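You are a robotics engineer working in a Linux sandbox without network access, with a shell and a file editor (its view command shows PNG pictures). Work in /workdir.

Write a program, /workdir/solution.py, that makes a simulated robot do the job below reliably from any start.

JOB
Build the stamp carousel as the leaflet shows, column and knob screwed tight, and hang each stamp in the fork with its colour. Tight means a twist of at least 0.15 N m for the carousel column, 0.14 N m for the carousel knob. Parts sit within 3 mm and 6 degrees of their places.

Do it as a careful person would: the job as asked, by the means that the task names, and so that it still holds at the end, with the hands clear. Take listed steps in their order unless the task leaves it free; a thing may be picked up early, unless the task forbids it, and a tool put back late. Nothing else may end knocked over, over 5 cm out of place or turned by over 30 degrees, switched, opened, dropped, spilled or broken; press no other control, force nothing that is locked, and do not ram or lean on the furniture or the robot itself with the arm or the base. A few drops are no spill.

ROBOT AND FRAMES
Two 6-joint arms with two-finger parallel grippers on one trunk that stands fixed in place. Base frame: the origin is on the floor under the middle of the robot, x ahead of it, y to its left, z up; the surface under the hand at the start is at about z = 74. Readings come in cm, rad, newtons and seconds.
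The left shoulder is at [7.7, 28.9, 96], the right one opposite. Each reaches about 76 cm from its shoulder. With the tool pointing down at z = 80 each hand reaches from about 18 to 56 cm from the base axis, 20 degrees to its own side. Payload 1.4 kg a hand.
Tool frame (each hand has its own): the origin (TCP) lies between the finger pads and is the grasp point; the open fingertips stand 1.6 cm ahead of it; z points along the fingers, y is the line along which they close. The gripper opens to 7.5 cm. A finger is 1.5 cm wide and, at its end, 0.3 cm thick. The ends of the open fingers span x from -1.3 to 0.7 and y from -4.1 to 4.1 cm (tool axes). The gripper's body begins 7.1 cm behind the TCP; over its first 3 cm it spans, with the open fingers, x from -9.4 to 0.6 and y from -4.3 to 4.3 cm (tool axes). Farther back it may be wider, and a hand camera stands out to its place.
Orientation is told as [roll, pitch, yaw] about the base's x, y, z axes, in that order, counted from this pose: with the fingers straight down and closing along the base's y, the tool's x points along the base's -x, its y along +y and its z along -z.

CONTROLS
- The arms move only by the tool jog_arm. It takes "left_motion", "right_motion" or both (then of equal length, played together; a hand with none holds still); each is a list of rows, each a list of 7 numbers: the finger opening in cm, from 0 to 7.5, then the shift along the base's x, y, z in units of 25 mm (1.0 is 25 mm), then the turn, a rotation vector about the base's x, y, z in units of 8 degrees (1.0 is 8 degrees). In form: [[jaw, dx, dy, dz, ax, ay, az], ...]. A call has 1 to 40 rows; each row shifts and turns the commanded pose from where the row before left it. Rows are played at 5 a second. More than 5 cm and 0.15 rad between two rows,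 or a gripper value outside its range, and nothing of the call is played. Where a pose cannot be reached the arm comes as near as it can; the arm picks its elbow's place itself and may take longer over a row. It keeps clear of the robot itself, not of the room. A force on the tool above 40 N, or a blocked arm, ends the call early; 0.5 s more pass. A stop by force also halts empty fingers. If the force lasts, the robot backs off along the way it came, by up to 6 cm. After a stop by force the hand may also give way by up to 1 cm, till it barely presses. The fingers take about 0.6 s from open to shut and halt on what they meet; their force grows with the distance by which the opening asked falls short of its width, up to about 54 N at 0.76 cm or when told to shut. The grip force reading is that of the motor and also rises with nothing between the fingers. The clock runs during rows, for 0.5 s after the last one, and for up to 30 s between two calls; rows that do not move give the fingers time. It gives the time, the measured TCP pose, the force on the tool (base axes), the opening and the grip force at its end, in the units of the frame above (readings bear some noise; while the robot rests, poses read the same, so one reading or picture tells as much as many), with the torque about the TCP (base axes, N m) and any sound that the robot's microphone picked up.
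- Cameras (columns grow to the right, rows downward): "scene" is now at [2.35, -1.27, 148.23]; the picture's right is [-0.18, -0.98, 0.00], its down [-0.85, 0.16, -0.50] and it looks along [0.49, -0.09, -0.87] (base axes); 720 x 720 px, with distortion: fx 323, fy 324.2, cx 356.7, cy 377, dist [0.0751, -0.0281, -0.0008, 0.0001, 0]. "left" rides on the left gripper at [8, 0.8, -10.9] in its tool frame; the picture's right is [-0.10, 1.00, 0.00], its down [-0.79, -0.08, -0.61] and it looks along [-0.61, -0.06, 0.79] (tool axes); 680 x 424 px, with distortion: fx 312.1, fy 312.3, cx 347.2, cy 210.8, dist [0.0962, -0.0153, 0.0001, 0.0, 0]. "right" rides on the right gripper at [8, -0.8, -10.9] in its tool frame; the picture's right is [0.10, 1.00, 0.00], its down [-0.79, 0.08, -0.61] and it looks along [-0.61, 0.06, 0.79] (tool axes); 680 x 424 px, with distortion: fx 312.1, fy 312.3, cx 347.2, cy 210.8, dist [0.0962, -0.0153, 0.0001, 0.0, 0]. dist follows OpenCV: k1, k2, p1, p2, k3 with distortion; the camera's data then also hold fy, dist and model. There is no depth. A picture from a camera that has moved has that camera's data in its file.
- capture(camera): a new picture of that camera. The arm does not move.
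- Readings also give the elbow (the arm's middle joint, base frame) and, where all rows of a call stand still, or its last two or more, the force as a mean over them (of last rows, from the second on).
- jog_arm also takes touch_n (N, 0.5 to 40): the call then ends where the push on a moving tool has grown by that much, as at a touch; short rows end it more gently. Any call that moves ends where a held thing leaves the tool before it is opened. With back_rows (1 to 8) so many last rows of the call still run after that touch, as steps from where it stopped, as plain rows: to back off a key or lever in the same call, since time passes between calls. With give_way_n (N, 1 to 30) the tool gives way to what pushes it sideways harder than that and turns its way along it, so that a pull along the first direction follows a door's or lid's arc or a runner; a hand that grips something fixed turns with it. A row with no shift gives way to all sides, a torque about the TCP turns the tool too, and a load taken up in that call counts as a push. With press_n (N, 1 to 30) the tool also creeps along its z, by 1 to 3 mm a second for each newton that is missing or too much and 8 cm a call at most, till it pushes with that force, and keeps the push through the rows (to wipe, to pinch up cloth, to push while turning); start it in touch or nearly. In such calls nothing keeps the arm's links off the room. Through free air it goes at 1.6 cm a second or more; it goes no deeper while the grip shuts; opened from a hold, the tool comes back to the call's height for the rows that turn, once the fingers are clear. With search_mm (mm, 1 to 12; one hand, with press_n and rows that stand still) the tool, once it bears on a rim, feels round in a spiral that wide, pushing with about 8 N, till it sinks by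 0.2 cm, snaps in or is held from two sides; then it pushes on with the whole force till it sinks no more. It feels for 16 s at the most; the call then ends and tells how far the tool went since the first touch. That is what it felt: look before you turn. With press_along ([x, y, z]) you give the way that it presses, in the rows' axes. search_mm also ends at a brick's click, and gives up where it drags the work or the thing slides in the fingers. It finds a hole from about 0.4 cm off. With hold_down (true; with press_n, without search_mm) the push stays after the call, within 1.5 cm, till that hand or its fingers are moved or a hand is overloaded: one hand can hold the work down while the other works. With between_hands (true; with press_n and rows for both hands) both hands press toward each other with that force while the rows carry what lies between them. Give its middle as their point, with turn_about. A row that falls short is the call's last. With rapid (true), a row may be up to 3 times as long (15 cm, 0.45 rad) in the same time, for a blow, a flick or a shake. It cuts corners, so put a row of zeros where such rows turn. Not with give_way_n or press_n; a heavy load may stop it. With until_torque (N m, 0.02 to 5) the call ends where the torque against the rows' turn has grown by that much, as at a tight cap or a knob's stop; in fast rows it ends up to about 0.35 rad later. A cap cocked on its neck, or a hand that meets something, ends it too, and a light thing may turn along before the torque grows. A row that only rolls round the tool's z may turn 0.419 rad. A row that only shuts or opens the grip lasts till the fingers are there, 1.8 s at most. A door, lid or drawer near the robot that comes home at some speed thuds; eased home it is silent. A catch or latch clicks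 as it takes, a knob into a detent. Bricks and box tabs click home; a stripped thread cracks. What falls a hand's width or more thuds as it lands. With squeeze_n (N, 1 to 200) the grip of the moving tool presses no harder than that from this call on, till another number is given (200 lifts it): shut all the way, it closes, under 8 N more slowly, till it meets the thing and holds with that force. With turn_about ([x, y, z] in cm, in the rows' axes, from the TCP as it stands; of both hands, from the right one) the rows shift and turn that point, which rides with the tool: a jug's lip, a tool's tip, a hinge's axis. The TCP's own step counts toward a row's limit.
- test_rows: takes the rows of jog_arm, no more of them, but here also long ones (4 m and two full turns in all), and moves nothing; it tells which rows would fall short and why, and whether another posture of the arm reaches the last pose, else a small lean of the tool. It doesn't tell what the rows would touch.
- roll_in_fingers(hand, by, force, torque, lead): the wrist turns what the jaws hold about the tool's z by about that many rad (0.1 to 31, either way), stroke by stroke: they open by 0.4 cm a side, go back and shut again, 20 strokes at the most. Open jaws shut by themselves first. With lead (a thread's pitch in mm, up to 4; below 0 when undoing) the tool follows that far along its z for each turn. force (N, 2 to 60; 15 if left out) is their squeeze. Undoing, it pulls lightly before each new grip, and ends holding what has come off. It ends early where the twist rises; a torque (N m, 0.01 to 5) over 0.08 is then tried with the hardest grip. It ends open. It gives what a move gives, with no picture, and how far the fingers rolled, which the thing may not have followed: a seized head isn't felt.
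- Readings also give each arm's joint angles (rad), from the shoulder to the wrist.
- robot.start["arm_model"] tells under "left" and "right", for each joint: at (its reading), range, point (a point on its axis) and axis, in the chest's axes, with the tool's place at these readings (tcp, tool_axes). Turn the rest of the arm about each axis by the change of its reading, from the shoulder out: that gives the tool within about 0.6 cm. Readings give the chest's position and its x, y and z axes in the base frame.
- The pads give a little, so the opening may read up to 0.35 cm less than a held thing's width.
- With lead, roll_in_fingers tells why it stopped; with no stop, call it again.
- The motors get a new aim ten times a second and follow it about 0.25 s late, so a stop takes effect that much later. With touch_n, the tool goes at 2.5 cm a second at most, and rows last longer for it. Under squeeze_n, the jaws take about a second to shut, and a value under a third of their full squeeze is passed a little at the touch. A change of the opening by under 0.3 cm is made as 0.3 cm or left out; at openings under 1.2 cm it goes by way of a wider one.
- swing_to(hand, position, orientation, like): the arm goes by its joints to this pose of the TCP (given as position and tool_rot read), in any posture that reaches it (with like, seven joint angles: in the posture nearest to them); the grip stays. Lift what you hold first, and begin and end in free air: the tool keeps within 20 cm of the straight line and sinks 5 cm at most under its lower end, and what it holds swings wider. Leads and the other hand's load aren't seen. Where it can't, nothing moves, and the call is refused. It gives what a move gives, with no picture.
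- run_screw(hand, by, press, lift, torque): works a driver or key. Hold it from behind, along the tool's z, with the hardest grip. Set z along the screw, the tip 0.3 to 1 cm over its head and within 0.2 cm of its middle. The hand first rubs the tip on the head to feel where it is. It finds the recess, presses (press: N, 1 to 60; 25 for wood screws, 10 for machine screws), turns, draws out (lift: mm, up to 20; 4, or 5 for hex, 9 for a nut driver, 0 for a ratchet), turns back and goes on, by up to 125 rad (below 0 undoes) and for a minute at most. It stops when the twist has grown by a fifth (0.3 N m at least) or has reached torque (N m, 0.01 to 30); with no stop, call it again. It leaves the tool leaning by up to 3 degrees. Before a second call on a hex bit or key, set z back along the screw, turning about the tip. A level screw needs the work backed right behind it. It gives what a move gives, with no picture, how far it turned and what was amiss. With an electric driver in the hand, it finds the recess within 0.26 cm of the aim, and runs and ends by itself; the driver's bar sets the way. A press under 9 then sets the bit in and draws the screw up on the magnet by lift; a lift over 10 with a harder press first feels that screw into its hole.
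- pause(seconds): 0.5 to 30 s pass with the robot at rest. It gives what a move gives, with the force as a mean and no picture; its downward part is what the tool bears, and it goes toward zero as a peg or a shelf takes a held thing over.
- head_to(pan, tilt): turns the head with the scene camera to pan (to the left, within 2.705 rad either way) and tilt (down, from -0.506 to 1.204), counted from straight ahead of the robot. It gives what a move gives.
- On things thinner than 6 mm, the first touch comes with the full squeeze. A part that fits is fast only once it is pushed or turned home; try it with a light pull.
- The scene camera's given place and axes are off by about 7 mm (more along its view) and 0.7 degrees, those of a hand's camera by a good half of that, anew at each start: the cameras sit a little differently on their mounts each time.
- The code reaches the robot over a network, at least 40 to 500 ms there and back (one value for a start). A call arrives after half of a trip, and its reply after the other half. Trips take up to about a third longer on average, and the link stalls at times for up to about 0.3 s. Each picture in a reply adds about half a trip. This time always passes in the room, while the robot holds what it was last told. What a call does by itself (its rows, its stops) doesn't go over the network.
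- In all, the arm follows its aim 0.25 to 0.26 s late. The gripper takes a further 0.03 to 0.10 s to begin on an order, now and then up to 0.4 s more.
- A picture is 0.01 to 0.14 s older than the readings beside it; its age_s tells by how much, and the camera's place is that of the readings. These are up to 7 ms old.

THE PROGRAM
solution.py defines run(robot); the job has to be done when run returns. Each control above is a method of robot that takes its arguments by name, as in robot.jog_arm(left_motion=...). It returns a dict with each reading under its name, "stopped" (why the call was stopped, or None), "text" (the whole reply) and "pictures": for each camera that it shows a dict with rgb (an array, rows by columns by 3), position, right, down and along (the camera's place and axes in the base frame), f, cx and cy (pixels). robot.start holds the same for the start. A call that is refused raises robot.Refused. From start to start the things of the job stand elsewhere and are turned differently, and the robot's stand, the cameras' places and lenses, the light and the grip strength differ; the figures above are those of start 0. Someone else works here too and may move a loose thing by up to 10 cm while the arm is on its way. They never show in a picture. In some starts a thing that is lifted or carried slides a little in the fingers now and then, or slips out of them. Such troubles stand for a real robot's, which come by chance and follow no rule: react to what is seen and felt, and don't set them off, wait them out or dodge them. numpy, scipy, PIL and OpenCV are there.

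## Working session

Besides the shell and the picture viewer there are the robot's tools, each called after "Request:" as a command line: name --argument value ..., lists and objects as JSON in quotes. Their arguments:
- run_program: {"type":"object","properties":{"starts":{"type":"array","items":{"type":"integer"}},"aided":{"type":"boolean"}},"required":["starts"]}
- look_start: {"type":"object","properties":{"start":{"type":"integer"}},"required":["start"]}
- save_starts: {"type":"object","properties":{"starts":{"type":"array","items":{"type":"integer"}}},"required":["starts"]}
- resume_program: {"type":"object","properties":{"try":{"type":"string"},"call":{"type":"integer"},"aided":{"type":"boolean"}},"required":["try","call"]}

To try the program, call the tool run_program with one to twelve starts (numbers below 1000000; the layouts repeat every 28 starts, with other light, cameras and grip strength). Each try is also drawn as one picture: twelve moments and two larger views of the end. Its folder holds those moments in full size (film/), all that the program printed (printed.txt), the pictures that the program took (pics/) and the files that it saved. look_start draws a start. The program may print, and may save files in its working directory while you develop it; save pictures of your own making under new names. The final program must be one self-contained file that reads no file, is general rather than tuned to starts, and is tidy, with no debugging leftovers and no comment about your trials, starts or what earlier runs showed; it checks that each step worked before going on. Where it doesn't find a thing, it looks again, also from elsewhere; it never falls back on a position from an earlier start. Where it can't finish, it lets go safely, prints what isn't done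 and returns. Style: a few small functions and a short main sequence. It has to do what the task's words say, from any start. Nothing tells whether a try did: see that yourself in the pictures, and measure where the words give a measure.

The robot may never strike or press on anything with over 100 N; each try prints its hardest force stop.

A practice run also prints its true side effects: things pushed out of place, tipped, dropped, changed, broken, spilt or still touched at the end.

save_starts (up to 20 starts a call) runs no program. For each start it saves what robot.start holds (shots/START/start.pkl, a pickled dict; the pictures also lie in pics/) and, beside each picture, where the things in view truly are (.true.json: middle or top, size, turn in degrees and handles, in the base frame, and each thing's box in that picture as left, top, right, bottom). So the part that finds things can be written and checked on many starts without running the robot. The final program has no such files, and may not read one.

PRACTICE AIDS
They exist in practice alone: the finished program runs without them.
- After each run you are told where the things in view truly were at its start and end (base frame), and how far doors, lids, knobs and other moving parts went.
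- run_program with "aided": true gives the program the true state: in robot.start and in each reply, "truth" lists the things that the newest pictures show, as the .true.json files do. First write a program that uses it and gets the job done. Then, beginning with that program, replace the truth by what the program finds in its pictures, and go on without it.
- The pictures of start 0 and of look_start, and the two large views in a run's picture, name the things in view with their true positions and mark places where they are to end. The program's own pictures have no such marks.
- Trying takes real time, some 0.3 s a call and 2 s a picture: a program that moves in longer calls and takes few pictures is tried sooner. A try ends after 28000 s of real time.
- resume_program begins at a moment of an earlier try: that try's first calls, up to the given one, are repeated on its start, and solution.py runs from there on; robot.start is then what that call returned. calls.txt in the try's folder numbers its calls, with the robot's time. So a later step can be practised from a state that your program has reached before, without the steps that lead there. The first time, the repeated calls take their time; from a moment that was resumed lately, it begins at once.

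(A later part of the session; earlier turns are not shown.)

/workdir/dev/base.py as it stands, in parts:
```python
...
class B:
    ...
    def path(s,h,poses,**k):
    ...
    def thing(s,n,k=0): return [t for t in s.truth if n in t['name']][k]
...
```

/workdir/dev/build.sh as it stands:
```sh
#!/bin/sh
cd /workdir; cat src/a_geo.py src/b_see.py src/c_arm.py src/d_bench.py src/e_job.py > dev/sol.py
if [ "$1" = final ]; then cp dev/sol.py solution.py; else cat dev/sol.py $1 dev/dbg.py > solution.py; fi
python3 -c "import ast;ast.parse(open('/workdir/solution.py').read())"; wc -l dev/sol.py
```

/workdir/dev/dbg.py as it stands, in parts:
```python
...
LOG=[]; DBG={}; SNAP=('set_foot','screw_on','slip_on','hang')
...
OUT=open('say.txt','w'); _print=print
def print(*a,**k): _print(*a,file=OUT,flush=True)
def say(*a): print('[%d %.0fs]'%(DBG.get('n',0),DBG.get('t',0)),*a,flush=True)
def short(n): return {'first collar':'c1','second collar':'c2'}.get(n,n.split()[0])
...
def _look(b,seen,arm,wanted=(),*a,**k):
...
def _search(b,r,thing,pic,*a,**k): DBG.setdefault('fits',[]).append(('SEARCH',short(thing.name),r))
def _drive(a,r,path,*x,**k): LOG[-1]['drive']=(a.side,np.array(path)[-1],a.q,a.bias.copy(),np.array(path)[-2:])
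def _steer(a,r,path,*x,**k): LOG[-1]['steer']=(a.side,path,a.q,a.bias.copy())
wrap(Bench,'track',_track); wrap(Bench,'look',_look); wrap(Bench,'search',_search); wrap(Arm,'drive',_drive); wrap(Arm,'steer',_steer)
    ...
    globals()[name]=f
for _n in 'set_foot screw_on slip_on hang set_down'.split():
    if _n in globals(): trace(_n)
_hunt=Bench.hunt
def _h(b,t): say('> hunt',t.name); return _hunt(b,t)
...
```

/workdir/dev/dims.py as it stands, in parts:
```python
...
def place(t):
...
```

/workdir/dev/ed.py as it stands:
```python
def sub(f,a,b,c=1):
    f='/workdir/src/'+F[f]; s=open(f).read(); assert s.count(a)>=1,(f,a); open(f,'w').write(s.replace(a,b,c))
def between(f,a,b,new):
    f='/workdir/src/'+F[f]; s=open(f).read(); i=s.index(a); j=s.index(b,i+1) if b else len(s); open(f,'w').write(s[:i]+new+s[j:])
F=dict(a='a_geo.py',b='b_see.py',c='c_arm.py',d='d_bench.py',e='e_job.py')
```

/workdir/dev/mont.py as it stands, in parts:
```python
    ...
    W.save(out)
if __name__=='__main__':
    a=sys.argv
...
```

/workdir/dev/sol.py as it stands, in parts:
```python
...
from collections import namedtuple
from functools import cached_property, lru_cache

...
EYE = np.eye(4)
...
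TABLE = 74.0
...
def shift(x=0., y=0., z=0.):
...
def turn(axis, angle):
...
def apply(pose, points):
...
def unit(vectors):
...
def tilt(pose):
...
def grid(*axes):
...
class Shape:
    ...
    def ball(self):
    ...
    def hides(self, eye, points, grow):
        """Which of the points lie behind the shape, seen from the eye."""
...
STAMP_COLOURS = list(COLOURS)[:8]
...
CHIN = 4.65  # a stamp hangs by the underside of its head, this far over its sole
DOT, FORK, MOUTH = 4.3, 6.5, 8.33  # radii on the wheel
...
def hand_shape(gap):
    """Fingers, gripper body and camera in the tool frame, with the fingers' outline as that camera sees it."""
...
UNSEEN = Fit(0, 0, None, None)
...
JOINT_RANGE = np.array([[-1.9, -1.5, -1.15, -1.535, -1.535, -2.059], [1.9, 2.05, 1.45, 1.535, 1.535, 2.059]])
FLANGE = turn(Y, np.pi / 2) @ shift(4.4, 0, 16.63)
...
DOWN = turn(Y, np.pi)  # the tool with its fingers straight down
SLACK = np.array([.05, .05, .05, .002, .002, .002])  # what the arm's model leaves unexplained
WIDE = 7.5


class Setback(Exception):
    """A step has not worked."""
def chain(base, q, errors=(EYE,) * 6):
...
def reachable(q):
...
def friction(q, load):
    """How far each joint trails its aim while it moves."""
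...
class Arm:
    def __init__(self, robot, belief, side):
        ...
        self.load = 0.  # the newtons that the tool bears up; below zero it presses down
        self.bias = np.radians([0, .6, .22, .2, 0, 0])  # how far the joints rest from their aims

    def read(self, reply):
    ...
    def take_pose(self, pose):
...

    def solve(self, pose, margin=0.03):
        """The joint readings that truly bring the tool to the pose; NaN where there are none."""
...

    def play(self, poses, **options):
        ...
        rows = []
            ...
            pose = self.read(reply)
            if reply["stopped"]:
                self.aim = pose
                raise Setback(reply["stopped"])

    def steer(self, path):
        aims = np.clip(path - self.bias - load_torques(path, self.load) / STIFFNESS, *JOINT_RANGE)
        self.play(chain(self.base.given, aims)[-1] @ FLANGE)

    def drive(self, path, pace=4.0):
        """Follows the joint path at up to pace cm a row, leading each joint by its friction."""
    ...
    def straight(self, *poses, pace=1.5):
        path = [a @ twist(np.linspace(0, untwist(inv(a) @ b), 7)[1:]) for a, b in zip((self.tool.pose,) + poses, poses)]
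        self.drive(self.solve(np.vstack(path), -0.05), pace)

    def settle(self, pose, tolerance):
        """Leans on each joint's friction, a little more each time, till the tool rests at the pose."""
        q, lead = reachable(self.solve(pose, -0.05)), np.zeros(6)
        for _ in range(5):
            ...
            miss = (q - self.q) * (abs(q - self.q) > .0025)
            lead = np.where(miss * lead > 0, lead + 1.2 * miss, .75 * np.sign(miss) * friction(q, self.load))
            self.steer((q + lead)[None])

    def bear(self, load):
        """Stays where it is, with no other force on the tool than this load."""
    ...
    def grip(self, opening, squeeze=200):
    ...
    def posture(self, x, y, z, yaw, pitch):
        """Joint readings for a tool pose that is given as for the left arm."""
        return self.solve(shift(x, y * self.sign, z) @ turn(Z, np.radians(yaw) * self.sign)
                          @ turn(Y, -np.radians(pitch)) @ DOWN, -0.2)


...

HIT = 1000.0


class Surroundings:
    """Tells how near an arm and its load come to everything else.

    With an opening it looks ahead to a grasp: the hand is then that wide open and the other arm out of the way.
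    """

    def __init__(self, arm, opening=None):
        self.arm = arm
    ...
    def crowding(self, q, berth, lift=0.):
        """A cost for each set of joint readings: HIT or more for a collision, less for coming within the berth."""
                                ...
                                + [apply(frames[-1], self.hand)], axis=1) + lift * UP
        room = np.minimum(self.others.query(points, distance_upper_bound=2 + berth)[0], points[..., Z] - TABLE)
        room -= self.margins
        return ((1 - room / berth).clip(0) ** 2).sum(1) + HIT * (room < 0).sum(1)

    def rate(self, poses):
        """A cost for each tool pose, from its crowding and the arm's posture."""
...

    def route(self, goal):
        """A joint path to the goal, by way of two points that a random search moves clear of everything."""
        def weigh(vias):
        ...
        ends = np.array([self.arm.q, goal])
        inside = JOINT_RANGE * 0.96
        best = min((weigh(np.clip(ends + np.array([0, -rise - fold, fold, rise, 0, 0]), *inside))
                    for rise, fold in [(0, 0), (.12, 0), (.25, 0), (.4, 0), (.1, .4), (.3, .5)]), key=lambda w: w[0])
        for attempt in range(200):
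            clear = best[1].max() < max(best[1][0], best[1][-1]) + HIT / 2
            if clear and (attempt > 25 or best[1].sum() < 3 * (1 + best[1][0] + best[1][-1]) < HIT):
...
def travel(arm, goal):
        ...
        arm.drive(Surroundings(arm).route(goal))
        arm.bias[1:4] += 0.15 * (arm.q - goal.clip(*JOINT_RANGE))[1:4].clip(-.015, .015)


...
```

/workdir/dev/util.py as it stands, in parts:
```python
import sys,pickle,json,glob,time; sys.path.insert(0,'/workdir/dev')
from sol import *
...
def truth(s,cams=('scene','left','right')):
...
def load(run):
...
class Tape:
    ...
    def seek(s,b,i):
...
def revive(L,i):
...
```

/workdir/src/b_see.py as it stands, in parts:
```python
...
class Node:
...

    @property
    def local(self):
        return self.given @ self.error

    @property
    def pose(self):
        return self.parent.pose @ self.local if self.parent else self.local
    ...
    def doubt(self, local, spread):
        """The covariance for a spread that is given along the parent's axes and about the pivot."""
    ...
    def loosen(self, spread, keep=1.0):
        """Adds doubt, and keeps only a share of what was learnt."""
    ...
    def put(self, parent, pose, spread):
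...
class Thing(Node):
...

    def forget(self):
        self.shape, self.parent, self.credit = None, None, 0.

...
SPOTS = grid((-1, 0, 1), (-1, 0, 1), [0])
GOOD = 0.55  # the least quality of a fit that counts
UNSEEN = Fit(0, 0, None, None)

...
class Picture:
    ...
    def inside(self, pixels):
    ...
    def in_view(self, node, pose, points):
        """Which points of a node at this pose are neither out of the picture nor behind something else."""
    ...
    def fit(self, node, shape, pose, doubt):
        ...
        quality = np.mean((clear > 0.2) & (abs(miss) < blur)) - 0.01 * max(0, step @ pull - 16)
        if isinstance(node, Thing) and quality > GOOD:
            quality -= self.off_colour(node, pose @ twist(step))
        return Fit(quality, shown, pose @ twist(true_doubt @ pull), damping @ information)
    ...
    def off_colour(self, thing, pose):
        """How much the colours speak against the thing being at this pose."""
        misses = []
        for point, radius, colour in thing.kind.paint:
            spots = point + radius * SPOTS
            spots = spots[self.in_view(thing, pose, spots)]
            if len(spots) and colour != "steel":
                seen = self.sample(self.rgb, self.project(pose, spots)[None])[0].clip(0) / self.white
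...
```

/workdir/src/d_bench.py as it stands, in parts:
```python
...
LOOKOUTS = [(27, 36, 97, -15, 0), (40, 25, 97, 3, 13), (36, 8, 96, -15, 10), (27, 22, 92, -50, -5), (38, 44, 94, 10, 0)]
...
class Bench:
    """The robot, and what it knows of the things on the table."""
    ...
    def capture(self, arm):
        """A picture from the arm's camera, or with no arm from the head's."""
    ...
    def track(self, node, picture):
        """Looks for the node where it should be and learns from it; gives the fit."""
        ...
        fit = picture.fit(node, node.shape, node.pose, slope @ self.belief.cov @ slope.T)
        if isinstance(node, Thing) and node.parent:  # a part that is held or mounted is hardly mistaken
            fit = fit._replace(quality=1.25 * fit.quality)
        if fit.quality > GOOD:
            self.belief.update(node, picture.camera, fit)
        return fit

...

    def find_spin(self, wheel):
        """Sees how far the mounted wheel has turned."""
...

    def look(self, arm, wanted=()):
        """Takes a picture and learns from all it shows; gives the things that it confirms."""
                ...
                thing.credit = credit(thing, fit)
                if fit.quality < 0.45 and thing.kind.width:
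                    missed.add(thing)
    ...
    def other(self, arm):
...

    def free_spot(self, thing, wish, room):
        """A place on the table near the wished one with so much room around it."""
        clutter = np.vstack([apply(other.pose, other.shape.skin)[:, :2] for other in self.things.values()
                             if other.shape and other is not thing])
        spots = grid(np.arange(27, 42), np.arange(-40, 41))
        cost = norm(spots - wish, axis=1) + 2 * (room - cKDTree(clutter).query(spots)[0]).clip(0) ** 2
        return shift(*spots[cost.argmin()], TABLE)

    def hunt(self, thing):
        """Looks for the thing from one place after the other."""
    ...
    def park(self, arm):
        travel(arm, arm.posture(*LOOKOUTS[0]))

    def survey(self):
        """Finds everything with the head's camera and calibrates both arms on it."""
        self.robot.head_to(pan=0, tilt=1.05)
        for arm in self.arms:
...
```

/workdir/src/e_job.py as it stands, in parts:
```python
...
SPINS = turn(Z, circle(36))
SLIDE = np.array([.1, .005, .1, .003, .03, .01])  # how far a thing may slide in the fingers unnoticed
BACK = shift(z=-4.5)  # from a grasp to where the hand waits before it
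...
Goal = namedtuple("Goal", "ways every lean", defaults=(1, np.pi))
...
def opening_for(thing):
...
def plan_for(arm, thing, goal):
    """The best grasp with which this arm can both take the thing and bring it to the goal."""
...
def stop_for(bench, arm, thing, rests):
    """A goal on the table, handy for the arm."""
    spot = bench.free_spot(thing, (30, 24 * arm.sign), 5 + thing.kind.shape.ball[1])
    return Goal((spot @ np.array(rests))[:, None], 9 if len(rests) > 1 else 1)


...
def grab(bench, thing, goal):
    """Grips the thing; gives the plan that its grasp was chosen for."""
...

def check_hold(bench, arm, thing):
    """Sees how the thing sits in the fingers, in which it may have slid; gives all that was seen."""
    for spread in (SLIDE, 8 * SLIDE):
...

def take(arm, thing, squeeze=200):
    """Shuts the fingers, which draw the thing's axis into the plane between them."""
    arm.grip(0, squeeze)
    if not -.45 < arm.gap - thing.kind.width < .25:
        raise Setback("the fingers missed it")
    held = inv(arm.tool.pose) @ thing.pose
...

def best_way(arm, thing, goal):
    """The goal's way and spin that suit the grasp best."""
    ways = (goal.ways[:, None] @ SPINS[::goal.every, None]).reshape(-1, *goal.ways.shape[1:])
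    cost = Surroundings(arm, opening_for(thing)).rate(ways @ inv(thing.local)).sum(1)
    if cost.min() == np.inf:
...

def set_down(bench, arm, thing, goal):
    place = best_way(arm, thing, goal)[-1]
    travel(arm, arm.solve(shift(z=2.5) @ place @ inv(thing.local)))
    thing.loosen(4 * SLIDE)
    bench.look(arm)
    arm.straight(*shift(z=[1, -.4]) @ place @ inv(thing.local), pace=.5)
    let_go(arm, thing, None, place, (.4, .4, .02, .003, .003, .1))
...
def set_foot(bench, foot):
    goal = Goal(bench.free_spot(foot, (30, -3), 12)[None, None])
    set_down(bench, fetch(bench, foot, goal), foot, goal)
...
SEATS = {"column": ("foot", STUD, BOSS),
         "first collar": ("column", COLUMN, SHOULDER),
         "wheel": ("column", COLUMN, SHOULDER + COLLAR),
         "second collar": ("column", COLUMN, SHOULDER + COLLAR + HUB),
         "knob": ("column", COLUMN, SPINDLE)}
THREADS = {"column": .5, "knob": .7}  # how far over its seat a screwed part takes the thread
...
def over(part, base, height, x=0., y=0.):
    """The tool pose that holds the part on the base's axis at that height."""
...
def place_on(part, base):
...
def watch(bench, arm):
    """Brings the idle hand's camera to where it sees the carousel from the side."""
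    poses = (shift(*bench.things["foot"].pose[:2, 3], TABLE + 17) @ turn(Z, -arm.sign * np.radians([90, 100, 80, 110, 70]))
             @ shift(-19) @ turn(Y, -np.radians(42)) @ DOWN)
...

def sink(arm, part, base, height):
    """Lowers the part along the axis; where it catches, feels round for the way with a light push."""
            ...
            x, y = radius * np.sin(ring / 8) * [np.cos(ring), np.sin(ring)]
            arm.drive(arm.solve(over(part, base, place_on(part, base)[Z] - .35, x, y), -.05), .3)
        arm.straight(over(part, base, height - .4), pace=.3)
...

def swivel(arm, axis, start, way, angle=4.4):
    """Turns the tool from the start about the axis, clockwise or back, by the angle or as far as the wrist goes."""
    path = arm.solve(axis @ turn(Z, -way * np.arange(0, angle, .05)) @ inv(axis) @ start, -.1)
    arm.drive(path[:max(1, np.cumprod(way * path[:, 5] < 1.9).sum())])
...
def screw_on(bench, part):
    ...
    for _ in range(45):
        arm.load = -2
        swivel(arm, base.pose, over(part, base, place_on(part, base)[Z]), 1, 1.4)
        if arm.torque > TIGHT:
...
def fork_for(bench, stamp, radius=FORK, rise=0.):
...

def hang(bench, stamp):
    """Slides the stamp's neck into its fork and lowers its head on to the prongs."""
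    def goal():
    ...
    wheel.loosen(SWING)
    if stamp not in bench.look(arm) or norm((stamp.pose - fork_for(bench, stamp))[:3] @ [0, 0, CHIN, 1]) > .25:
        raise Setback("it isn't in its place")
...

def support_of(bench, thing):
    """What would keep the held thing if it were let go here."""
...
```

```bash
cd /workdir/dev; cp -r ../src ../src_019; cat > /tmp/e1.py <<'E'
import sys; sys.path.insert(0,'/workdir/dev')
from ed import *
# ---- arm
sub('c','''WIDE = 7.5
''','''BIAS = np.radians([0, .2, .2, .1, 0, 0])  # how far the joints rest from their aims
WIDE = 7.5
''')
sub('c','''        self.bias = np.radians([0, .6, .22, .2, 0, 0])  # how far the joints rest from their aims
''','''        self.adrift = False  # a stop has left the robot's own aim unknown
''')
sub('c','''            if reply["stopped"]:
                self.aim = pose
                raise Setback(reply["stopped"])
''','''            if reply["stopped"] or "out of reach" in reply["text"]:
                self.aim, self.adrift = pose, True
                raise Setback(reply["stopped"] or "the arm can't get there")

    def realign(self):
        """Tells the robot the aim outright, since rows only shift it."""
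        angles = Rotation.from_matrix((self.aim @ DOWN)[:3, :3]).as_euler("xyz")
        self.read(self.robot.swing_to(hand=self.side, position=self.aim[:3, 3].tolist(), orientation=angles.tolist()))
        self.adrift = False
''')
sub('c','path - self.bias -','path - BIAS -')
sub('c','self.drive(self.solve(np.vstack(path), -0.05), pace)','self.drive(self.solve(np.vstack(path), -0.15), pace)')
sub('c','reachable(self.solve(pose, -0.05))','reachable(self.solve(pose, -0.15))')
sub('c','''            lead = np.where(miss * lead > 0, lead + 1.2 * miss, .75 * np.sign(miss) * friction(q, self.load))
''','''            lead = np.select([miss * lead > 0, miss == 0], [lead + 1.2 * miss, .8 * lead],
                             .75 * np.sign(miss) * friction(q, self.load))
''')
sub('c','''HIT = 1000.0

''','''HIT = 1000.0


def off_robot(points):
    """How far the points are from the robot's trunk, shoulders and mast."""
    x, y, z = points[..., X], abs(points[..., Y]), points[..., Z]
    return np.min([np.maximum(x - 16.5, z - 90), np.maximum(np.hypot(x - 6, y - 30) - 6.5, z - 102),
                   np.hypot(x + 3, y) - 4.5], axis=0)

''')
sub('c','''        room = np.minimum(self.others.query(points, distance_upper_bound=2 + berth)[0], points[..., Z] - TABLE)
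        room -= self.margins
''','''        room = np.min([self.others.query(points, distance_upper_bound=2 + berth)[0], points[..., Z] - TABLE,
                       off_robot(points) - 1], axis=0) - self.margins
''')
between('c','    def rate(','    def route(','''    def rate(self, poses, spare=1.):
        """A cost for each tool pose, from its crowding and the arm's posture; a plan needs some room to spare."""
        q = self.arm.solve(poses, 0.1 * spare - 0.03)
        able = np.isfinite(q[..., 0])
        cost = np.full(able.shape, np.inf)
        if able.any():
            q = q[able]
            cost[able] = (0.3 * self.crowding(q, 1.0, 1.5 - spare) + 0.4 * (q[:, 4:] ** 2).sum(1)
                          + 3 * np.exp(-np.minimum(q - JOINT_RANGE[0], JOINT_RANGE[1] - q) / 0.2).sum(1))
        return np.where(cost < 0.3 * HIT, cost, np.inf)

''')
sub('c','''        inside = JOINT_RANGE * 0.96
        best = min((weigh(np.clip(ends + np.array([0, -rise - fold, fold, rise, 0, 0]), *inside))
                    for rise, fold in [(0, 0), (.12, 0), (.25, 0), (.4, 0), (.1, .4), (.3, .5)]), key=lambda w: w[0])
''','''        inside = JOINT_RANGE * 0.96
        inside[:, 0] = np.sort(ends[:, 0]) + [-.3, .3]
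        best = min((weigh(np.clip(ends + np.array([0, -back, fold, back - fold, 0, 0]), *inside))
                    for back, fold in DETOURS), key=lambda w: w[0])
''')
sub('c','''HIT = 1000.0
''','''HIT = 1000.0
# How far the shoulder leans back and the elbow folds on the way.
DETOURS = [(0, 0), (.12, 0), (.25, 0), (.4, 0), (.1, -.2), (.2, -.35), (.5, .4), (.8, .5)]
''')
sub('c','''        arm.bias[1:4] += 0.15 * (arm.q - goal.clip(*JOINT_RANGE))[1:4].clip(-.015, .015)
''','')
sub('c','def solve(self, pose, margin=0.03)','def solve(self, pose, margin=-0.15)')
sub('c','self.solve(np.vstack(path), -0.15)','self.solve(np.vstack(path))')
sub('c','self.solve(pose, -0.15))','self.solve(pose))')
sub('c','@ DOWN, -0.2)','@ DOWN)')
sub('e',', x, y), -.05), .3)',', x, y)), .3)')
sub('e','@ start, -.1)','@ start)')
# ---- seeing
sub('b','''GOOD = 0.55  # the least quality of a fit that counts
''','''GOOD, FAIR = 0.55, 0.44  # the least quality of a fit that finds a thing, and of one that confirms it
''')
sub('b','''        if isinstance(node, Thing) and quality > GOOD:
''','''        if isinstance(node, Thing) and not node.held and quality > FAIR:
''')
sub('b','''            spots = spots[self.in_view(thing, pose, spots)]
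''','''            before = spots + 1.8 * unit(eye - spots)
            spots = spots[self.in_view(thing, pose, before) & ~thing.kind.shape.hides(eye, before, 0)]
''')
sub('b','''        misses = []
''','''        eye, misses = (inv(pose) @ self.camera.pose)[:3, 3], []
''')
sub('b','''    def forget(self):
''','''    @property
    def held(self):
        return bool(self.parent) and not isinstance(self.parent, Thing)

    def forget(self):
''')
E
python3 /tmp/e1.py; sed -i 's/a.bias.copy(),/0,/; s/,a.bias.copy())/,0)/; s/'"'bias',"'/'"'adrift',"'/' dbg.py; grep -n "bias" dbg.py util.py; ./build.sh; cat det2.py
```

```text
1363 dev/sol.py
from util import *
ims=[]
for s in (sys.argv[1:] or [1,2,3,4,5,10,16,20]):
    L=load(f'009_start{s}'); tp=Tape(L); b=Bench(tp); I=[i for i,e in enumerate(L) if e['name']=='capture']
    T=list({t['name']+str(t['centre'][0]):t for i in I for t in L[i]['reply']['truth']}.values())
    for j in (0,2,7):
        arm=tp.seek(b,I[j]); t0=time.time(); seen=b.look(arm,[t for t in b.things.values() if j==0 or t.kind.width or not t.shape])
        if j in(0,7): print(s,j,'%.1fs'%(time.time()-t0),len(seen),errors(b,T),'\n   ',' '.join('%s %.2f/%.2f'%(t.name[:3],*t.__dict__.pop('dbg')) for t in b.things.values() if hasattr(t,'dbg')))
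        if j in(0,2,7): im=overlay(b.capture(arm),list(b.things.values())+([arm.tool] if arm else [])); ims.append(im if arm else im[120:544,20:700])
cv2.imwrite('/workdir/view/a.png',np.vstack([np.hstack(ims[i:i+3]) for i in range(0,min(len(ims),9),3)]))
```

```bash
cd /workdir/dev; cat > /tmp/e2.py <<'E'
import sys; sys.path.insert(0,'/workdir/dev')
from ed import *
sub('a','from functools','from contextlib import suppress\nfrom functools')
sub('d','''        if isinstance(node, Thing) and node.parent:  # a part that is held or mounted is hardly mistaken
            fit = fit._replace(quality=1.25 * fit.quality)
        if fit.quality > GOOD:
''','''        if fit.quality > FAIR:
''')
between('d','    def find_spin(','    def look(','''    def refind(self, thing, arm, poses, spread, least=GOOD):
        """Looks for a held or mounted thing that has slid or turned to one of the poses."""
        picture, back = self.capture(arm), inv(thing.parent.pose)
        fit = max((picture.fit(thing, thing.shape, pose, thing.doubt(back @ pose, spread)) for pose in poses),
                  key=lambda fit: fit.quality)
        if fit.quality > least:
            thing.put(thing.parent, fit.pose, spread)
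            self.track(thing, picture)

''')
sub('d','''            if fit.quality > GOOD:
                seen.add(thing)
''','''            if fit.quality > FAIR:
                seen.add(thing)
''')
sub('d','if fit.quality < 0.45 and thing.kind.width:','if thing not in seen and thing.kind.width:')
between('d','    def free_spot(','    def hunt(','''    def free_spot(self, thing, wish, room):
        """A place on the table near the wished one with so much room over it."""
        clutter = np.vstack([apply(other.pose, other.shape.skin) for other in self.things.values()
                             if other.shape and other is not thing])
        spots = grid(np.arange(29, 42), np.arange(-40, 41), [TABLE + 0.7 * room])
        cost = norm(spots[:, :2] - wish, axis=1) + 2 * (room - cKDTree(clutter).query(spots)[0]).clip(0) ** 2
        return shift(*spots[cost.argmin(), :2], TABLE)

''')
sub('d','''        travel(arm, arm.posture(*LOOKOUTS[0]))
''','''        travel(arm, arm.posture(*LOOKOUTS[0]))
        if arm.adrift:
            with suppress(self.robot.Refused):
                arm.realign()
''')
sub('e','''    spot = bench.free_spot(thing, (30, 24 * arm.sign), 5 + thing.kind.shape.ball[1])
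    return Goal((spot @ np.array(rests))[:, None], 9 if len(rests) > 1 else 1)
''','''    spot = bench.free_spot(thing, (35, 26 * arm.sign), 5 + thing.kind.shape.ball[1])
    return Goal((spot @ np.array(rests))[:, None], 9 if len(rests) > 1 else 1)
''')
between('e','def check_hold(','def take(','''def fits_gap(arm, thing):
    return -.45 < arm.gap - thing.kind.width < .25


def check_hold(bench, arm, thing):
    """Sees how the thing sits in the fingers, in which it may have slid; gives all that was seen."""
    if arm.gap < SHUT:
        raise Setback("it has slipped out of the fingers")
    thing.loosen(SLIDE)
    seen = bench.look(arm)
    if thing not in seen or not fits_gap(arm, thing):
        drop, swing = grid(np.arange(0, 1.6 if fits_gap(arm, thing) else 6, .5), np.arange(-.75, .8, .25)).T
        bench.refind(thing, arm, shift(z=-drop) @ arm.tool.pose @ turn(Y, swing) @ thing.local, 3 * SLIDE,
                     .62 if fits_gap(arm, thing) else .3)
    return seen


''')
sub('e','    if not -.45 < arm.gap - thing.kind.width < .25:\n        raise Setback("the fingers missed','    if not fits_gap(arm, thing):\n        raise Setback("the fingers missed')
sub('c','WIDE = 7.5\n','WIDE, SHUT = 7.5, 0.3  # finger gaps\n')
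sub('e','.rate(ways @ inv(thing.local)).sum(1)','.rate(ways @ inv(thing.local), spare=0).sum(1)')
sub('e','''    thing.loosen(4 * SLIDE)
    bench.look(arm)
''','''    check_hold(bench, arm, thing)
''')
sub('e','bench.free_spot(foot, (30, -3), 12)','bench.free_spot(foot, (33, -6), 12)')
sub('e','np.radians([90, 100, 80, 110, 70])','np.radians(np.arange(50, 115, 10))')
between('e','def sink(','def swivel(','''def holds_fast(arm):
    """Tries the part in the hand with a light pull."""
    start = arm.tool.pose
    arm.straight(shift(z=1.4) @ start, pace=.5)
    arm.bear(arm.load)
    return arm.tool.pose[Z, 3] < start[Z, 3] + .7


def sink(arm, part, base, height):
    """Lowers the part along the axis; where it catches, feels round for the way with a light push."""
    ring = np.arange(0, 8 * np.pi, .4)
    for radius in (0, .45, .7, .9):
        if radius:
            x, y = radius * np.sin(ring / 8) * [np.cos(ring), np.sin(ring)]
            arm.drive(arm.solve(over(part, base, reached - .35, x, y)), .3)
        arm.straight(over(part, base, height - .4), pace=.3)
        reached = place_on(part, base)[Z]
        if reached < height + .3 and (part.name not in THREADS or holds_fast(arm)):
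            return
    raise Setback("it doesn't go on")


''')
sub('e','        arm.load = -2\n','        arm.load = -squeeze / 4\n')
between('e','def support_of(',None,'''def support_of(bench, arm, thing):
    """What would keep the held thing if it were let go here."""
    if thing.name in SEATS:
        name, mouth, _ = SEATS[thing.name]
        x, y, z = place_on(thing, bench.things[name])
        if np.hypot(x, y) < .8 and (z < mouth - .4 or thing.name in THREADS and z < mouth + .4 and holds_fast(arm)):
            return bench.things[name]
    elif "stamp" in thing.name and off_fork(bench, thing) < 1.3:
        return bench.things["wheel"]
    return None


def put_away(bench, arm, thing):
    """Leaves the held thing on what it has been put on, or else sets it on the table, upright if that can be done."""
    check_hold(bench, arm, thing)
    support = support_of(bench, arm, thing)
    if support:
        return let_go(arm, thing, support, thing.pose, (.2, .2, .8, .04, .04, .1))
    arm.straight(shift(z=1.5) @ arm.tool.pose)
    bench.park(bench.other(arm))
    as_held = shift(*-thing.pose[:2, 3], .1 - apply(thing.pose, thing.shape.skin)[:, Z].min()) @ thing.pose
    goal = stop_for(bench, arm, thing, [EYE])
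    if ways_for(arm, thing, goal)[1].min() == np.inf:
        goal = stop_for(bench, arm, thing, SPINS @ as_held)
    return set_down(bench, arm, thing, goal)


def free_hands(bench):
    for arm in bench.arms:
        for thing in bench.things.values():
            if thing.parent is arm.tool:
                put_away(bench, arm, thing) if arm.gap > SHUT else thing.forget()
        if arm.jaw == 0:
            release(arm, 5)


def take_stock(bench):
    free_hands(bench)
    for arm in bench.arms:
        bench.park(arm)
    wheel = bench.things["wheel"]
    if wheel not in bench.look(None, [thing for thing in bench.things.values() if not thing.shape]) and wheel.parent:
        bench.refind(wheel, None, wheel.pose @ wheel.kind.rests, (.1, .1, .1, .02, .02, .1))


def persist(bench, step, thing, attempts):
    """Tells whether the step has worked within so many attempts."""
    for _ in range(attempts):
        try:
            take_stock(bench)
            if not thing.shape:
                bench.hunt(thing)
            step(bench, thing)
            return True
        except Setback as setback:
            print(f"Setback with the {thing.name}: {setback}")
    return False


def unhung(bench):
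    """Looks at the carousel from both sides; gives the stamps that don't hang in their forks."""
    stamps = [bench.things[colour + " stamp"] for colour in STAMP_COLOURS]
    for arm in bench.arms if any(stamp.parent for stamp in stamps) else ():
        with suppress(Setback):
            take_stock(bench)
            watch(bench, arm)
            for stamp in stamps:
                stamp.loosen((.1, .1, 0, 0, 0, .03))
            bench.look(arm)
    for stamp in stamps:
        if stamp.parent and not stamp.held and stamp.credit < 0.2:
            stamp.forget()
    return [stamp for stamp in stamps if not stamp.shape or off_fork(bench, stamp) > .25]


def withdraw(bench):
    """Leaves both hands empty and clear of the work."""
    for _ in range(3):
        with suppress(Setback):
            return take_stock(bench)
    for arm in bench.arms:
        with suppress(Setback):
            release(arm, 5)


ASSEMBLY = {"foot": set_foot, "column": screw_on, "first collar": slip_on, "wheel": slip_on,
            "second collar": slip_on, "knob": screw_on}


def run(robot):
    bench = Bench(robot)
    bench.survey()
    undone = list(ASSEMBLY)
    while undone and persist(bench, ASSEMBLY[undone[0]], bench.things[undone[0]], 6):
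        undone.pop(0)
    stamps = unhung(bench)
    for _ in range(0 if undone else 3):
        for stamp in stamps:
            persist(bench, hang, stamp, 2)
        stamps = stamps and unhung(bench)
    withdraw(bench)
    undone += [stamp.name for stamp in stamps]
    print("Not in place: " + ", ".join(undone) if undone else "The carousel is built and all stamps hang.")
''')
between('e','def best_way(','def set_down(','''def ways_for(arm, thing, goal):
    """The goal's ways in all spins, and their costs with the grasp as it is."""
    ways = (goal.ways[:, None] @ SPINS[::goal.every, None]).reshape(-1, *goal.ways.shape[1:])
    return ways, Surroundings(arm, opening_for(thing)).rate(ways @ inv(thing.local), spare=0).sum(1)


def best_way(arm, thing, goal):
    ways, cost = ways_for(arm, thing, goal)
    if cost.min() == np.inf:
        raise Setback("it sits badly in the fingers")
    return ways[cost.argmin()]


def release(arm, opening):
    arm.bear(0)
    arm.grip(opening)
    arm.straight(arm.tool.pose @ BACK)


def let_go(arm, thing, support, pose, spread):
    thing.put(support, pose, spread)
    release(arm, opening_for(thing))


''')
sub('e','''def hang(bench''','''def off_fork(bench, stamp):
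    """How far the stamp's neck is from its place."""
    return norm((stamp.pose - fork_for(bench, stamp)) @ [0, 0, CHIN, 1])


def hang(bench''')
sub('e','norm((stamp.pose - fork_for(bench, stamp))[:3] @ [0, 0, CHIN, 1]) > .25:','off_fork(bench, stamp) > .25:')
E
python3 /tmp/e2.py; python3 - <<'E'
s=open('/workdir/dev/dbg.py').read()
s=s.replace("_hunt=Bench.hunt","ASSEMBLY={k:globals()[v.__name__] for k,v in ASSEMBLY.items()}\ndef _refind(b,r,thing,arm,*a): _look(b,None,arm); say('> refind',short(thing.name),[e for e in LOG if e['name']=='capture'][-1]['est']['fits'])\nwrap(Bench,'refind',_refind)\n_hunt=Bench.hunt")
s=s.replace("'set_foot screw_on slip_on hang set_down'","'set_foot screw_on slip_on hang set_down put_away'")
open('/workdir/dev/dbg.py','w').write(s)
E
./build.sh
```

```text
1435 dev/sol.py
```

```bash
cd /workdir/dev; cat > fake.py <<'E'
# fake.py run... : the whole job offline with an ideal robot and no pictures, from the state after the survey
from util import *
import sol,builtins
def state(run):
    L=load(run); I=[i for i,e in enumerate(L) if 'snap' in e]
    if I: b=revive(L,I[0])
    else:
        tp=Tape(L); b=Bench(tp); I=[i for i,e in enumerate(L) if e['name']=='capture']
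        for j in (0,2,7): LOOK(b,tp.seek(b,I[j]),[t for t in b.things.values() if j==0 or t.kind.width or not t.shape])
    return b
LOOK=Bench.look; OUT=[]; S=dict(rows=0,strokes=0)
def steer(a,path):
    S['rows']+=len(path)+3; q=np.clip(path[-1],*JOINT_RANGE)
    if abs(q-path[-1]).max()>.05 and (a.tool.pose[2,3]<93): OUT.append('CLIP%d'%abs(q-path[-1]).argmax())
    a.take_pose(chain(a.base.given,q)[-1]@FLANGE)
    if a.load<0: S['strokes']+=1
    a.torque=1 if a.load<0 and S['strokes']%5==0 else 0
def grip(a,o,squeeze=200): a.jaw=a.gap=o; a.tool.shape=hand_shape(round(o,1))
def take(a,t,squeeze=200):
    grip(a,t.kind.width); a.jaw=0; t.put(a.tool,t.pose,(.1,)*6)
    P=a.tool.pose; OUT.append('%s%d'%(a.side[0].upper(),np.degrees(np.pi-tilt(P))))
def check_hold(b,a,t): return b.look(a)
def wrapf(n):
    old=getattr(sol,n)
    def f(b,*a):
        OUT.append('stop' if n=='set_down' else '|'+a[0].name[:4]); return old(b,*a)
    setattr(sol,n,f); return f
def persist(b,step,t,attempts):
    if not t.shape: OUT.append('|%s UNSEEN'%t.name[:4]); return False
    for k in range(2):
        try: sol.take_stock(b); step(b,t); return True
        except Setback as e: OUT.append('!'+str(e)[:14]+str(t.pose[:3,3].round().astype(int).tolist()))
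    return False
def setup():
    Arm.steer=steer; Arm.grip=grip; sol.take=take; sol.check_hold=check_hold; sol.holds_fast=lambda a:True
    Bench.look=lambda b,a,w=():{t for t in b.things.values() if t.shape}
    old=sol.travel
    def travel(a,g):
        if a.jaw: grip(a,a.jaw)
        old(a,g)
    sol.travel=travel
    return {n:wrapf(n) for n in 'set_foot screw_on slip_on hang set_down'.split()}
if __name__=='__main__':
    W=setup()
    for run in sys.argv[1:]:
        t0=time.time(); b=state(run); OUT.clear(); S['rows']=0
        for n,step in ASSEMBLY.items():
            if not persist(b,W[step.__name__],b.things[n],1): break
        else:
            todo=[b.things[c+' stamp'] for c in STAMP_COLOURS]
            for _ in range(2): todo=[t for t in todo if not persist(b,W['hang'],t,1) and t.shape]
        print(run[4:],b.things['foot'].pose[:2,3].round(),'%ds'%(time.time()-t0),' '.join(OUT),flush=True)
E
(OMP_NUM_THREADS=1 python3 fake.py 019_start{0,1,2,3,4} 009_start{10,16} > /tmp/f1 2>&1 & OMP_NUM_THREADS=1 python3 fake.py 019_start{5,6,7,8,9} 009_start20 > /tmp/f2 2>&1; wait); cat /tmp/f1 /tmp/f2 | cut -c1-700
```

```text
start0 [33. -6.] 51s |foot R20 stop |colu R0 R0 |firs R25 |whee L25 |seco L36 stop L24 |knob R0 R0 |red  L15 |oran R15 |yell L29 |gree L20 |teal L14 |blue R25 |purp R10 |pink R35
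start1 [33. -6.] 99s |foot L20 stop |colu R0 R0 |firs R19 |whee L19 |seco R9 |knob R25 stop R0 R0 |red  L9 |oran R9 |yell R25 |gree L19 |teal L25 |blue R42 stop R11 stop R11 stop R11 stop !no grasp suits[35, -26, 75] |blue R11 stop R11 stop R11 stop R11 stop !no grasp suits[35, -26, 75] |purp R14 |pink R19 |blue R8 stop R8 stop R8 stop R8 stop !no grasp suits[35, -26, 75] |blue R8 stop R8 stop R8 stop R8 stop !no grasp suits[35, -26, 75]
start2 [33. -6.] 41s |foot R30 stop |colu R0 R0 |firs R23 |whee L25 |seco R36 stop R9 |knob R0 R0 |red  L19 |oran R15 |yell L29 |gree L14 |teal L19 |blue R36 stop R9 |purp R14 |pink R34
start3 [33. -6.] 122s |foot L25 stop |colu R0 R0 |firs R19 |whee L20 |seco R14 |knob R0 R0 |red  L19 |oran R9 |yell L29 |gree R25 |teal L19 |blue R36 stop R6 stop R6 stop R6 stop !no grasp suits[35, -26, 75] |blue R6 stop R6 stop R6 stop R6 stop !no grasp suits[35, -26, 75] |purp R14 |pink R19 |blue R8 stop R13 stop R13 stop R13 stop !no grasp suits[35, -26, 75] |blue R13 stop R13 stop R13 stop R13 stop !no grasp suits[35, -26, 75]
start4 [33. -6.] 102s |foot L25 stop |colu R0 R0 |firs R24 |whee L24 |seco R20 |knob R28 stop R0 R0 |red  L20 |oran R14 |yell L29 |gree L4 stop L0 stop L0 stop L0 stop !no grasp suits[35, 26, 75] |gree L0 stop L0 stop L0 stop L0 stop !no grasp suits[35, 26, 75] |teal L19 |blue R20 |purp R15 |pink R24 |gree L0 stop L0 stop L0 stop L0 stop !no grasp suits[35, 26, 75] |gree L0 stop L0 stop L0 stop L0 stop !no grasp suits[35, 26, 75]
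start10 [33. -6.] 63s |foot R30 stop |colu R0 R0 |firs R19 |whee L29 |seco R29 |knob R34 stop R0 R0 |red  R44 CLIP3 |oran R14 |yell L34 |gree L25 |teal L24 |blue !no hand can ge[67, -19, 76] |blue !no hand can ge[67, -19, 76] |purp R15 |pink R15 |blue !no hand can ge[67, -19, 76] |blue !no hand can ge[67, -19, 76]
start16 [33. -6.] 71s |foot R25 stop |colu R0 R0 |firs R44 |whee L25 |seco R19 |knob R33 stop R0 R0 |red  L20 |oran R14 |yell L29 |gree L33 stop L14 |teal L15 |blue R20 |purp R14 |pink R39
start5 [33. -6.] 54s |foot L25 stop |colu R0 R0 |firs R20 |whee L24 |seco R10 |knob R23 stop R0 R0 |red  L19 |oran R10 |yell L29 |gree R30 |teal L19 |blue R28 |purp R14 |pink R14
start6 [33. -6.] 46s |foot L25 stop |colu R24 stop R0 R0 |firs R18 |whee L24 |seco R15 |knob R29 stop R0 R0 |red  L14 |oran R14 |yell L30 |gree L30 |teal L30 |blue R30 |purp R15 |pink L35
start7 [33. -6.] 40s |foot R30 stop |colu R0 R0 |firs R14 |whee L25 |seco R34 |knob R14 stop R0 R0 |red  L19 |oran R15 |yell L30 |gree L20 |teal L25 |blue R34 |purp R15 |pink R20
start8 [33. -6.] 44s |foot L20 stop |colu R0 R0 |firs R19 |whee L25 |seco R14 |knob R24 stop R0 R0 |red  L15 |oran R15 |yell L30 |gree L30 |teal L24 |blue R23 |purp R14 |pink R14
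start9 [33. -6.] 53s |foot L25 stop |colu R0 R0 |firs R9 |whee L24 |seco R19 |knob R0 R0 |red  L19 |oran R15 |yell L30 |gree L24 |teal L20 |blue R34 |purp R15 |pink R19
start20 [33. -6.] 70s |foot R30 stop |colu R0 R0 |firs R14 |whee L25 |seco R30 |knob R25 stop R0 R0 |red  L19 |oran R9 |yell L29 |gree L25 |teal L20 |blue R19 |purp R10 |pink R24
```

```bash
cd /workdir/dev; cat > f2.py <<'E'
from fake import *
W=setup()
def built(run):
    b=state(run); T=b.things; T['foot'].put(None,shift(33,-6,74),(.1,)*6)
    for n in list(ASSEMBLY)[1:]:
        base,_,seat=SEATS[n]
        if n=='wheel': persist(b,W['slip_on'],T[n],1)
        else: T[n].put(T[base],T[base].pose@shift(z=seat),(.1,)*6)
    sol.take_stock(b); return b
if __name__=='__main__':
  for a in sys.argv[1:]:
    run,n=a.split(':'); b=built(run); t=[t for k,t in b.things.items() if n in k][0]
    print(run,t.pose[:3,3],'axis',t.pose[:3,2],'leaflet',b.things['leaflet'].pose[:3,3])
    goal=Goal(fork_for(b,t,np.array([MOUTH+2.3,FORK]),.8)[None],9); fallen=[r for r in t.kind.rests if 1<tilt(r)<2][::2]
    for k in range(2):
        for arm in b.arms:
            for nm,g in(('goal',goal),('up',stop_for(b,arm,t,[EYE])),('lie',stop_for(b,arm,t,fallen))):
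                p=plan_for(arm,t,g); print('  ',arm.side,nm,round(p.cost,1),None if p.grasp is None else round(180-np.degrees(tilt(p.grasp))),end='')
        print()
        try: p=grab(b,t,goal); p.arm.straight(shift(z=3)@p.arm.tool.pose); set_down(b,p.arm,t,p.goal); print(t.pose[:3,3],t.pose[:3,2])
        except Setback as e: print(e); break
E
python3 f2.py 019_start1:blue 019_start4:green 009_start10:blue
```

```text
019_start1 [ 62.86 -28.62  75.51] axis [ 0.76  0.65 -0.05] leaflet [65.51  0.95 73.99]
   left goal inf None   left up inf None   left lie inf None   right goal inf 125   right up inf 125   right lie 20.6 135
[ 35.   -26.    75.49] [ 1.    0.   -0.07]
   left goal inf None   left up inf None   left lie inf None   right goal inf 85   right up inf 85   right lie 15.4 90
[ 35.   -26.    75.49] [ 1.    0.   -0.07]
019_start4 [38.86 30.58 75.56] axis [-0.89  0.46 -0.01] leaflet [65.83  0.04 74.  ]
   left goal inf 120   left up inf 120   left lie 11.5 95   right goal inf None   right up inf None   right lie inf None
[35.   26.   75.49] [-0.86  0.5  -0.07]
   left goal inf 130   left up inf 130   left lie 11.9 95   right goal inf None   right up inf None   right lie inf None
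[35.   26.   75.49] [-0.86  0.5  -0.07]
009_start10 [ 66.67 -18.69  75.53] axis [ 0.98  0.19 -0.06] leaflet [71.2   5.72 73.99]
   left goal inf None   left up inf None   left lie inf None   right goal inf None   right up inf None   right lie inf None
no hand can get at it
```

```bash
cd /workdir/dev; cat > f3.py <<'E'
from f2 import *
b=built('019_start1'); arm=b.right
for k,t in b.things.items():
    if 'stamp' in k: t.forget()
for n,h,l in(('blue stamp',1.49,1.64),):
  t=b.things[n]; t.shape=t.kind.shape
  for spot in [(35,-26,74),(38,-26,74),(51,-8,74.6),(48,-30,74.6),(55,-30,74.6)]:
    o=[]
    for yaw in range(0,360,30):
        t.put(None,shift(*spot)@turn(Z,np.radians(yaw))@shift(z=h)@turn(Y,l),(.1,)*6)
        p=plan_for(arm,t,stop_for(b,arm,t,[EYE])); q=plan_for(arm,t,Goal(shift(51,-20,74.6)[None,None]));r=plan_for(arm,t,Goal(fork_for(b,t,np.array([MOUTH+2.3,FORK]),.8)[None],9)); o.append('%d:%.0f/%.0f/%.0f'%(yaw,p.cost,q.cost,r.cost))
    print(spot,' '.join(o).replace('inf','-'))
E
python3 f3.py
```

```text
(35, -26, 74) 0:-/-/- 30:-/-/- 60:-/-/- 90:-/-/- 120:-/-/- 150:-/-/- 180:-/-/- 210:-/-/- 240:11/11/- 270:11/7/- 300:12/8/- 330:-/12/-
(38, -26, 74) 0:-/-/- 30:-/-/- 60:-/-/- 90:-/-/- 120:-/-/- 150:-/-/- 180:-/-/- 210:-/-/- 240:10/10/- 270:12/7/- 300:14/9/- 330:-/-/-
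(51, -8, 74.6) 0:-/-/- 30:-/-/- 60:-/-/- 90:-/-/- 120:24/24/- 150:-/-/- 180:-/-/- 210:-/-/- 240:7/9/- 270:10/10/- 300:-/16/- 330:-/-/-
(48, -30, 74.6) 0:-/-/- 30:-/-/- 60:-/17/- 90:21/11/- 120:-/-/- 150:7/10/- 180:7/10/- 210:7/9/- 240:9/9/- 270:11/7/- 300:-/14/- 330:-/-/-
(55, -30, 74.6) 0:-/-/- 30:-/-/- 60:-/-/- 90:15/11/- 120:12/14/- 150:7/9/- 180:6/8/- 210:6/9/- 240:8/10/- 270:13/9/- 300:-/-/- 330:-/-/-
```

```bash
cd /workdir/dev; cat > f4.py <<'E'
from util import *
for s in range(28):
    T=truth(s); K_=[key(t['name']) for t in T]
    print(s,'miss',[n[:4] for n in K if key(n.replace('stamp','handled')) not in K_]+['col']*(2-K_.count('collar')),[(t['name'][:4],t['centre'][:2],t.get('yaw'),t.get('tilt')) for t in T if t.get('tilt',0)>5 and key(t['name'])],[(t['centre'][:2],t['yaw']) for t in T if key(t['name'])=='leaflet'])
print([t for t in truth(10) if 'blue h' in t['name']][0])
E
python3 f4.py | tr -d "'" | sed 's/, /,/g'
```

```text
0 miss [leaf] [] []
1 miss [leaf] [(teal,[54.4,46.1],118.0,17),(blue,[65.6,-26.6],40.0,94),(caro,[61.1,-11.8],-23.0,16)] []
2 miss [leaf] [(bras,[65.9,-28.7],-112.0,21),(blue,[66.5,-34.7],133.0,13)] []
3 miss [leaf] [(blue,[65.3,-30.9],-35.0,94)] []
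4 miss [leaf] [(gree,[36.0,32.4],-28.0,94),(caro,[60.8,-8.5],175.0,18)] []
5 miss [] [(blue,[56.6,-38.1],-40.0,17),(caro,[60.9,-16.7],149.0,17)] [([72.1,9.4],-89.0)]
6 miss [leaf] [(bras,[55.5,-28.0],-48.0,18)] []
7 miss [leaf] [(caro,[58.6,-42.5],-30.0,23)] []
8 miss [leaf] [(blue,[61.6,-28.1],-22.0,14)] []
9 miss [leaf] [] []
10 miss [boar,leaf] [(red ,[41.5,25.1],-65.0,94),(blue,[71.1,-17.7],-168.0,94)] []
11 miss [leaf] [] []
12 miss [leaf] [(gree,[40.0,32.1],151.0,20),(blue,[47.7,-43.4],-40.0,14)] []
13 miss [boar,leaf] [(caro,[60.7,-20.2],102.0,19)] []
14 miss [leaf] [(blue,[66.7,-29.1],-103.0,94),(purp,[46.1,-47.4],-77.0,94)] []
15 miss [] [] [([74.0,-17.4],-83.0)]
16 miss [boar,leaf] [(gree,[40.2,32.9],4.0,94)] []
17 miss [leaf] [(teal,[54.1,30.7],-135.0,12),(blue,[61.4,-17.1],-132.0,14)] []
18 miss [leaf] [(teal,[58.0,36.1],-158.0,16)] []
19 miss [leaf] [(gree,[41.0,43.5],168.0,94),(teal,[60.6,50.8],81.0,94)] []
20 miss [boar,leaf] [] []
21 miss [leaf] [(caro,[60.2,-42.1],166.0,21)] []
22 miss [leaf] [] []
23 miss [leaf,yell] [] []
24 miss [leaf] [(teal,[54.5,35.5],-37.0,14)] []
25 miss [leaf,teal] [] []
26 miss [leaf] [(pink,[66.2,-29.9],79.0,94),(caro,[61.1,-23.1],-94.0,15)] []
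27 miss [leaf] [(teal,[54.0,31.2],-21.0,14),(pink,[53.9,-52.2],-145.0,94)] []
{name: blue handled stamp,centre: [71.1,-17.7,75.3],size: [2.8,2.8,6.4],yaw: -168.0,tilt: 94,foot_top_z: [73.7,76.9]}
```

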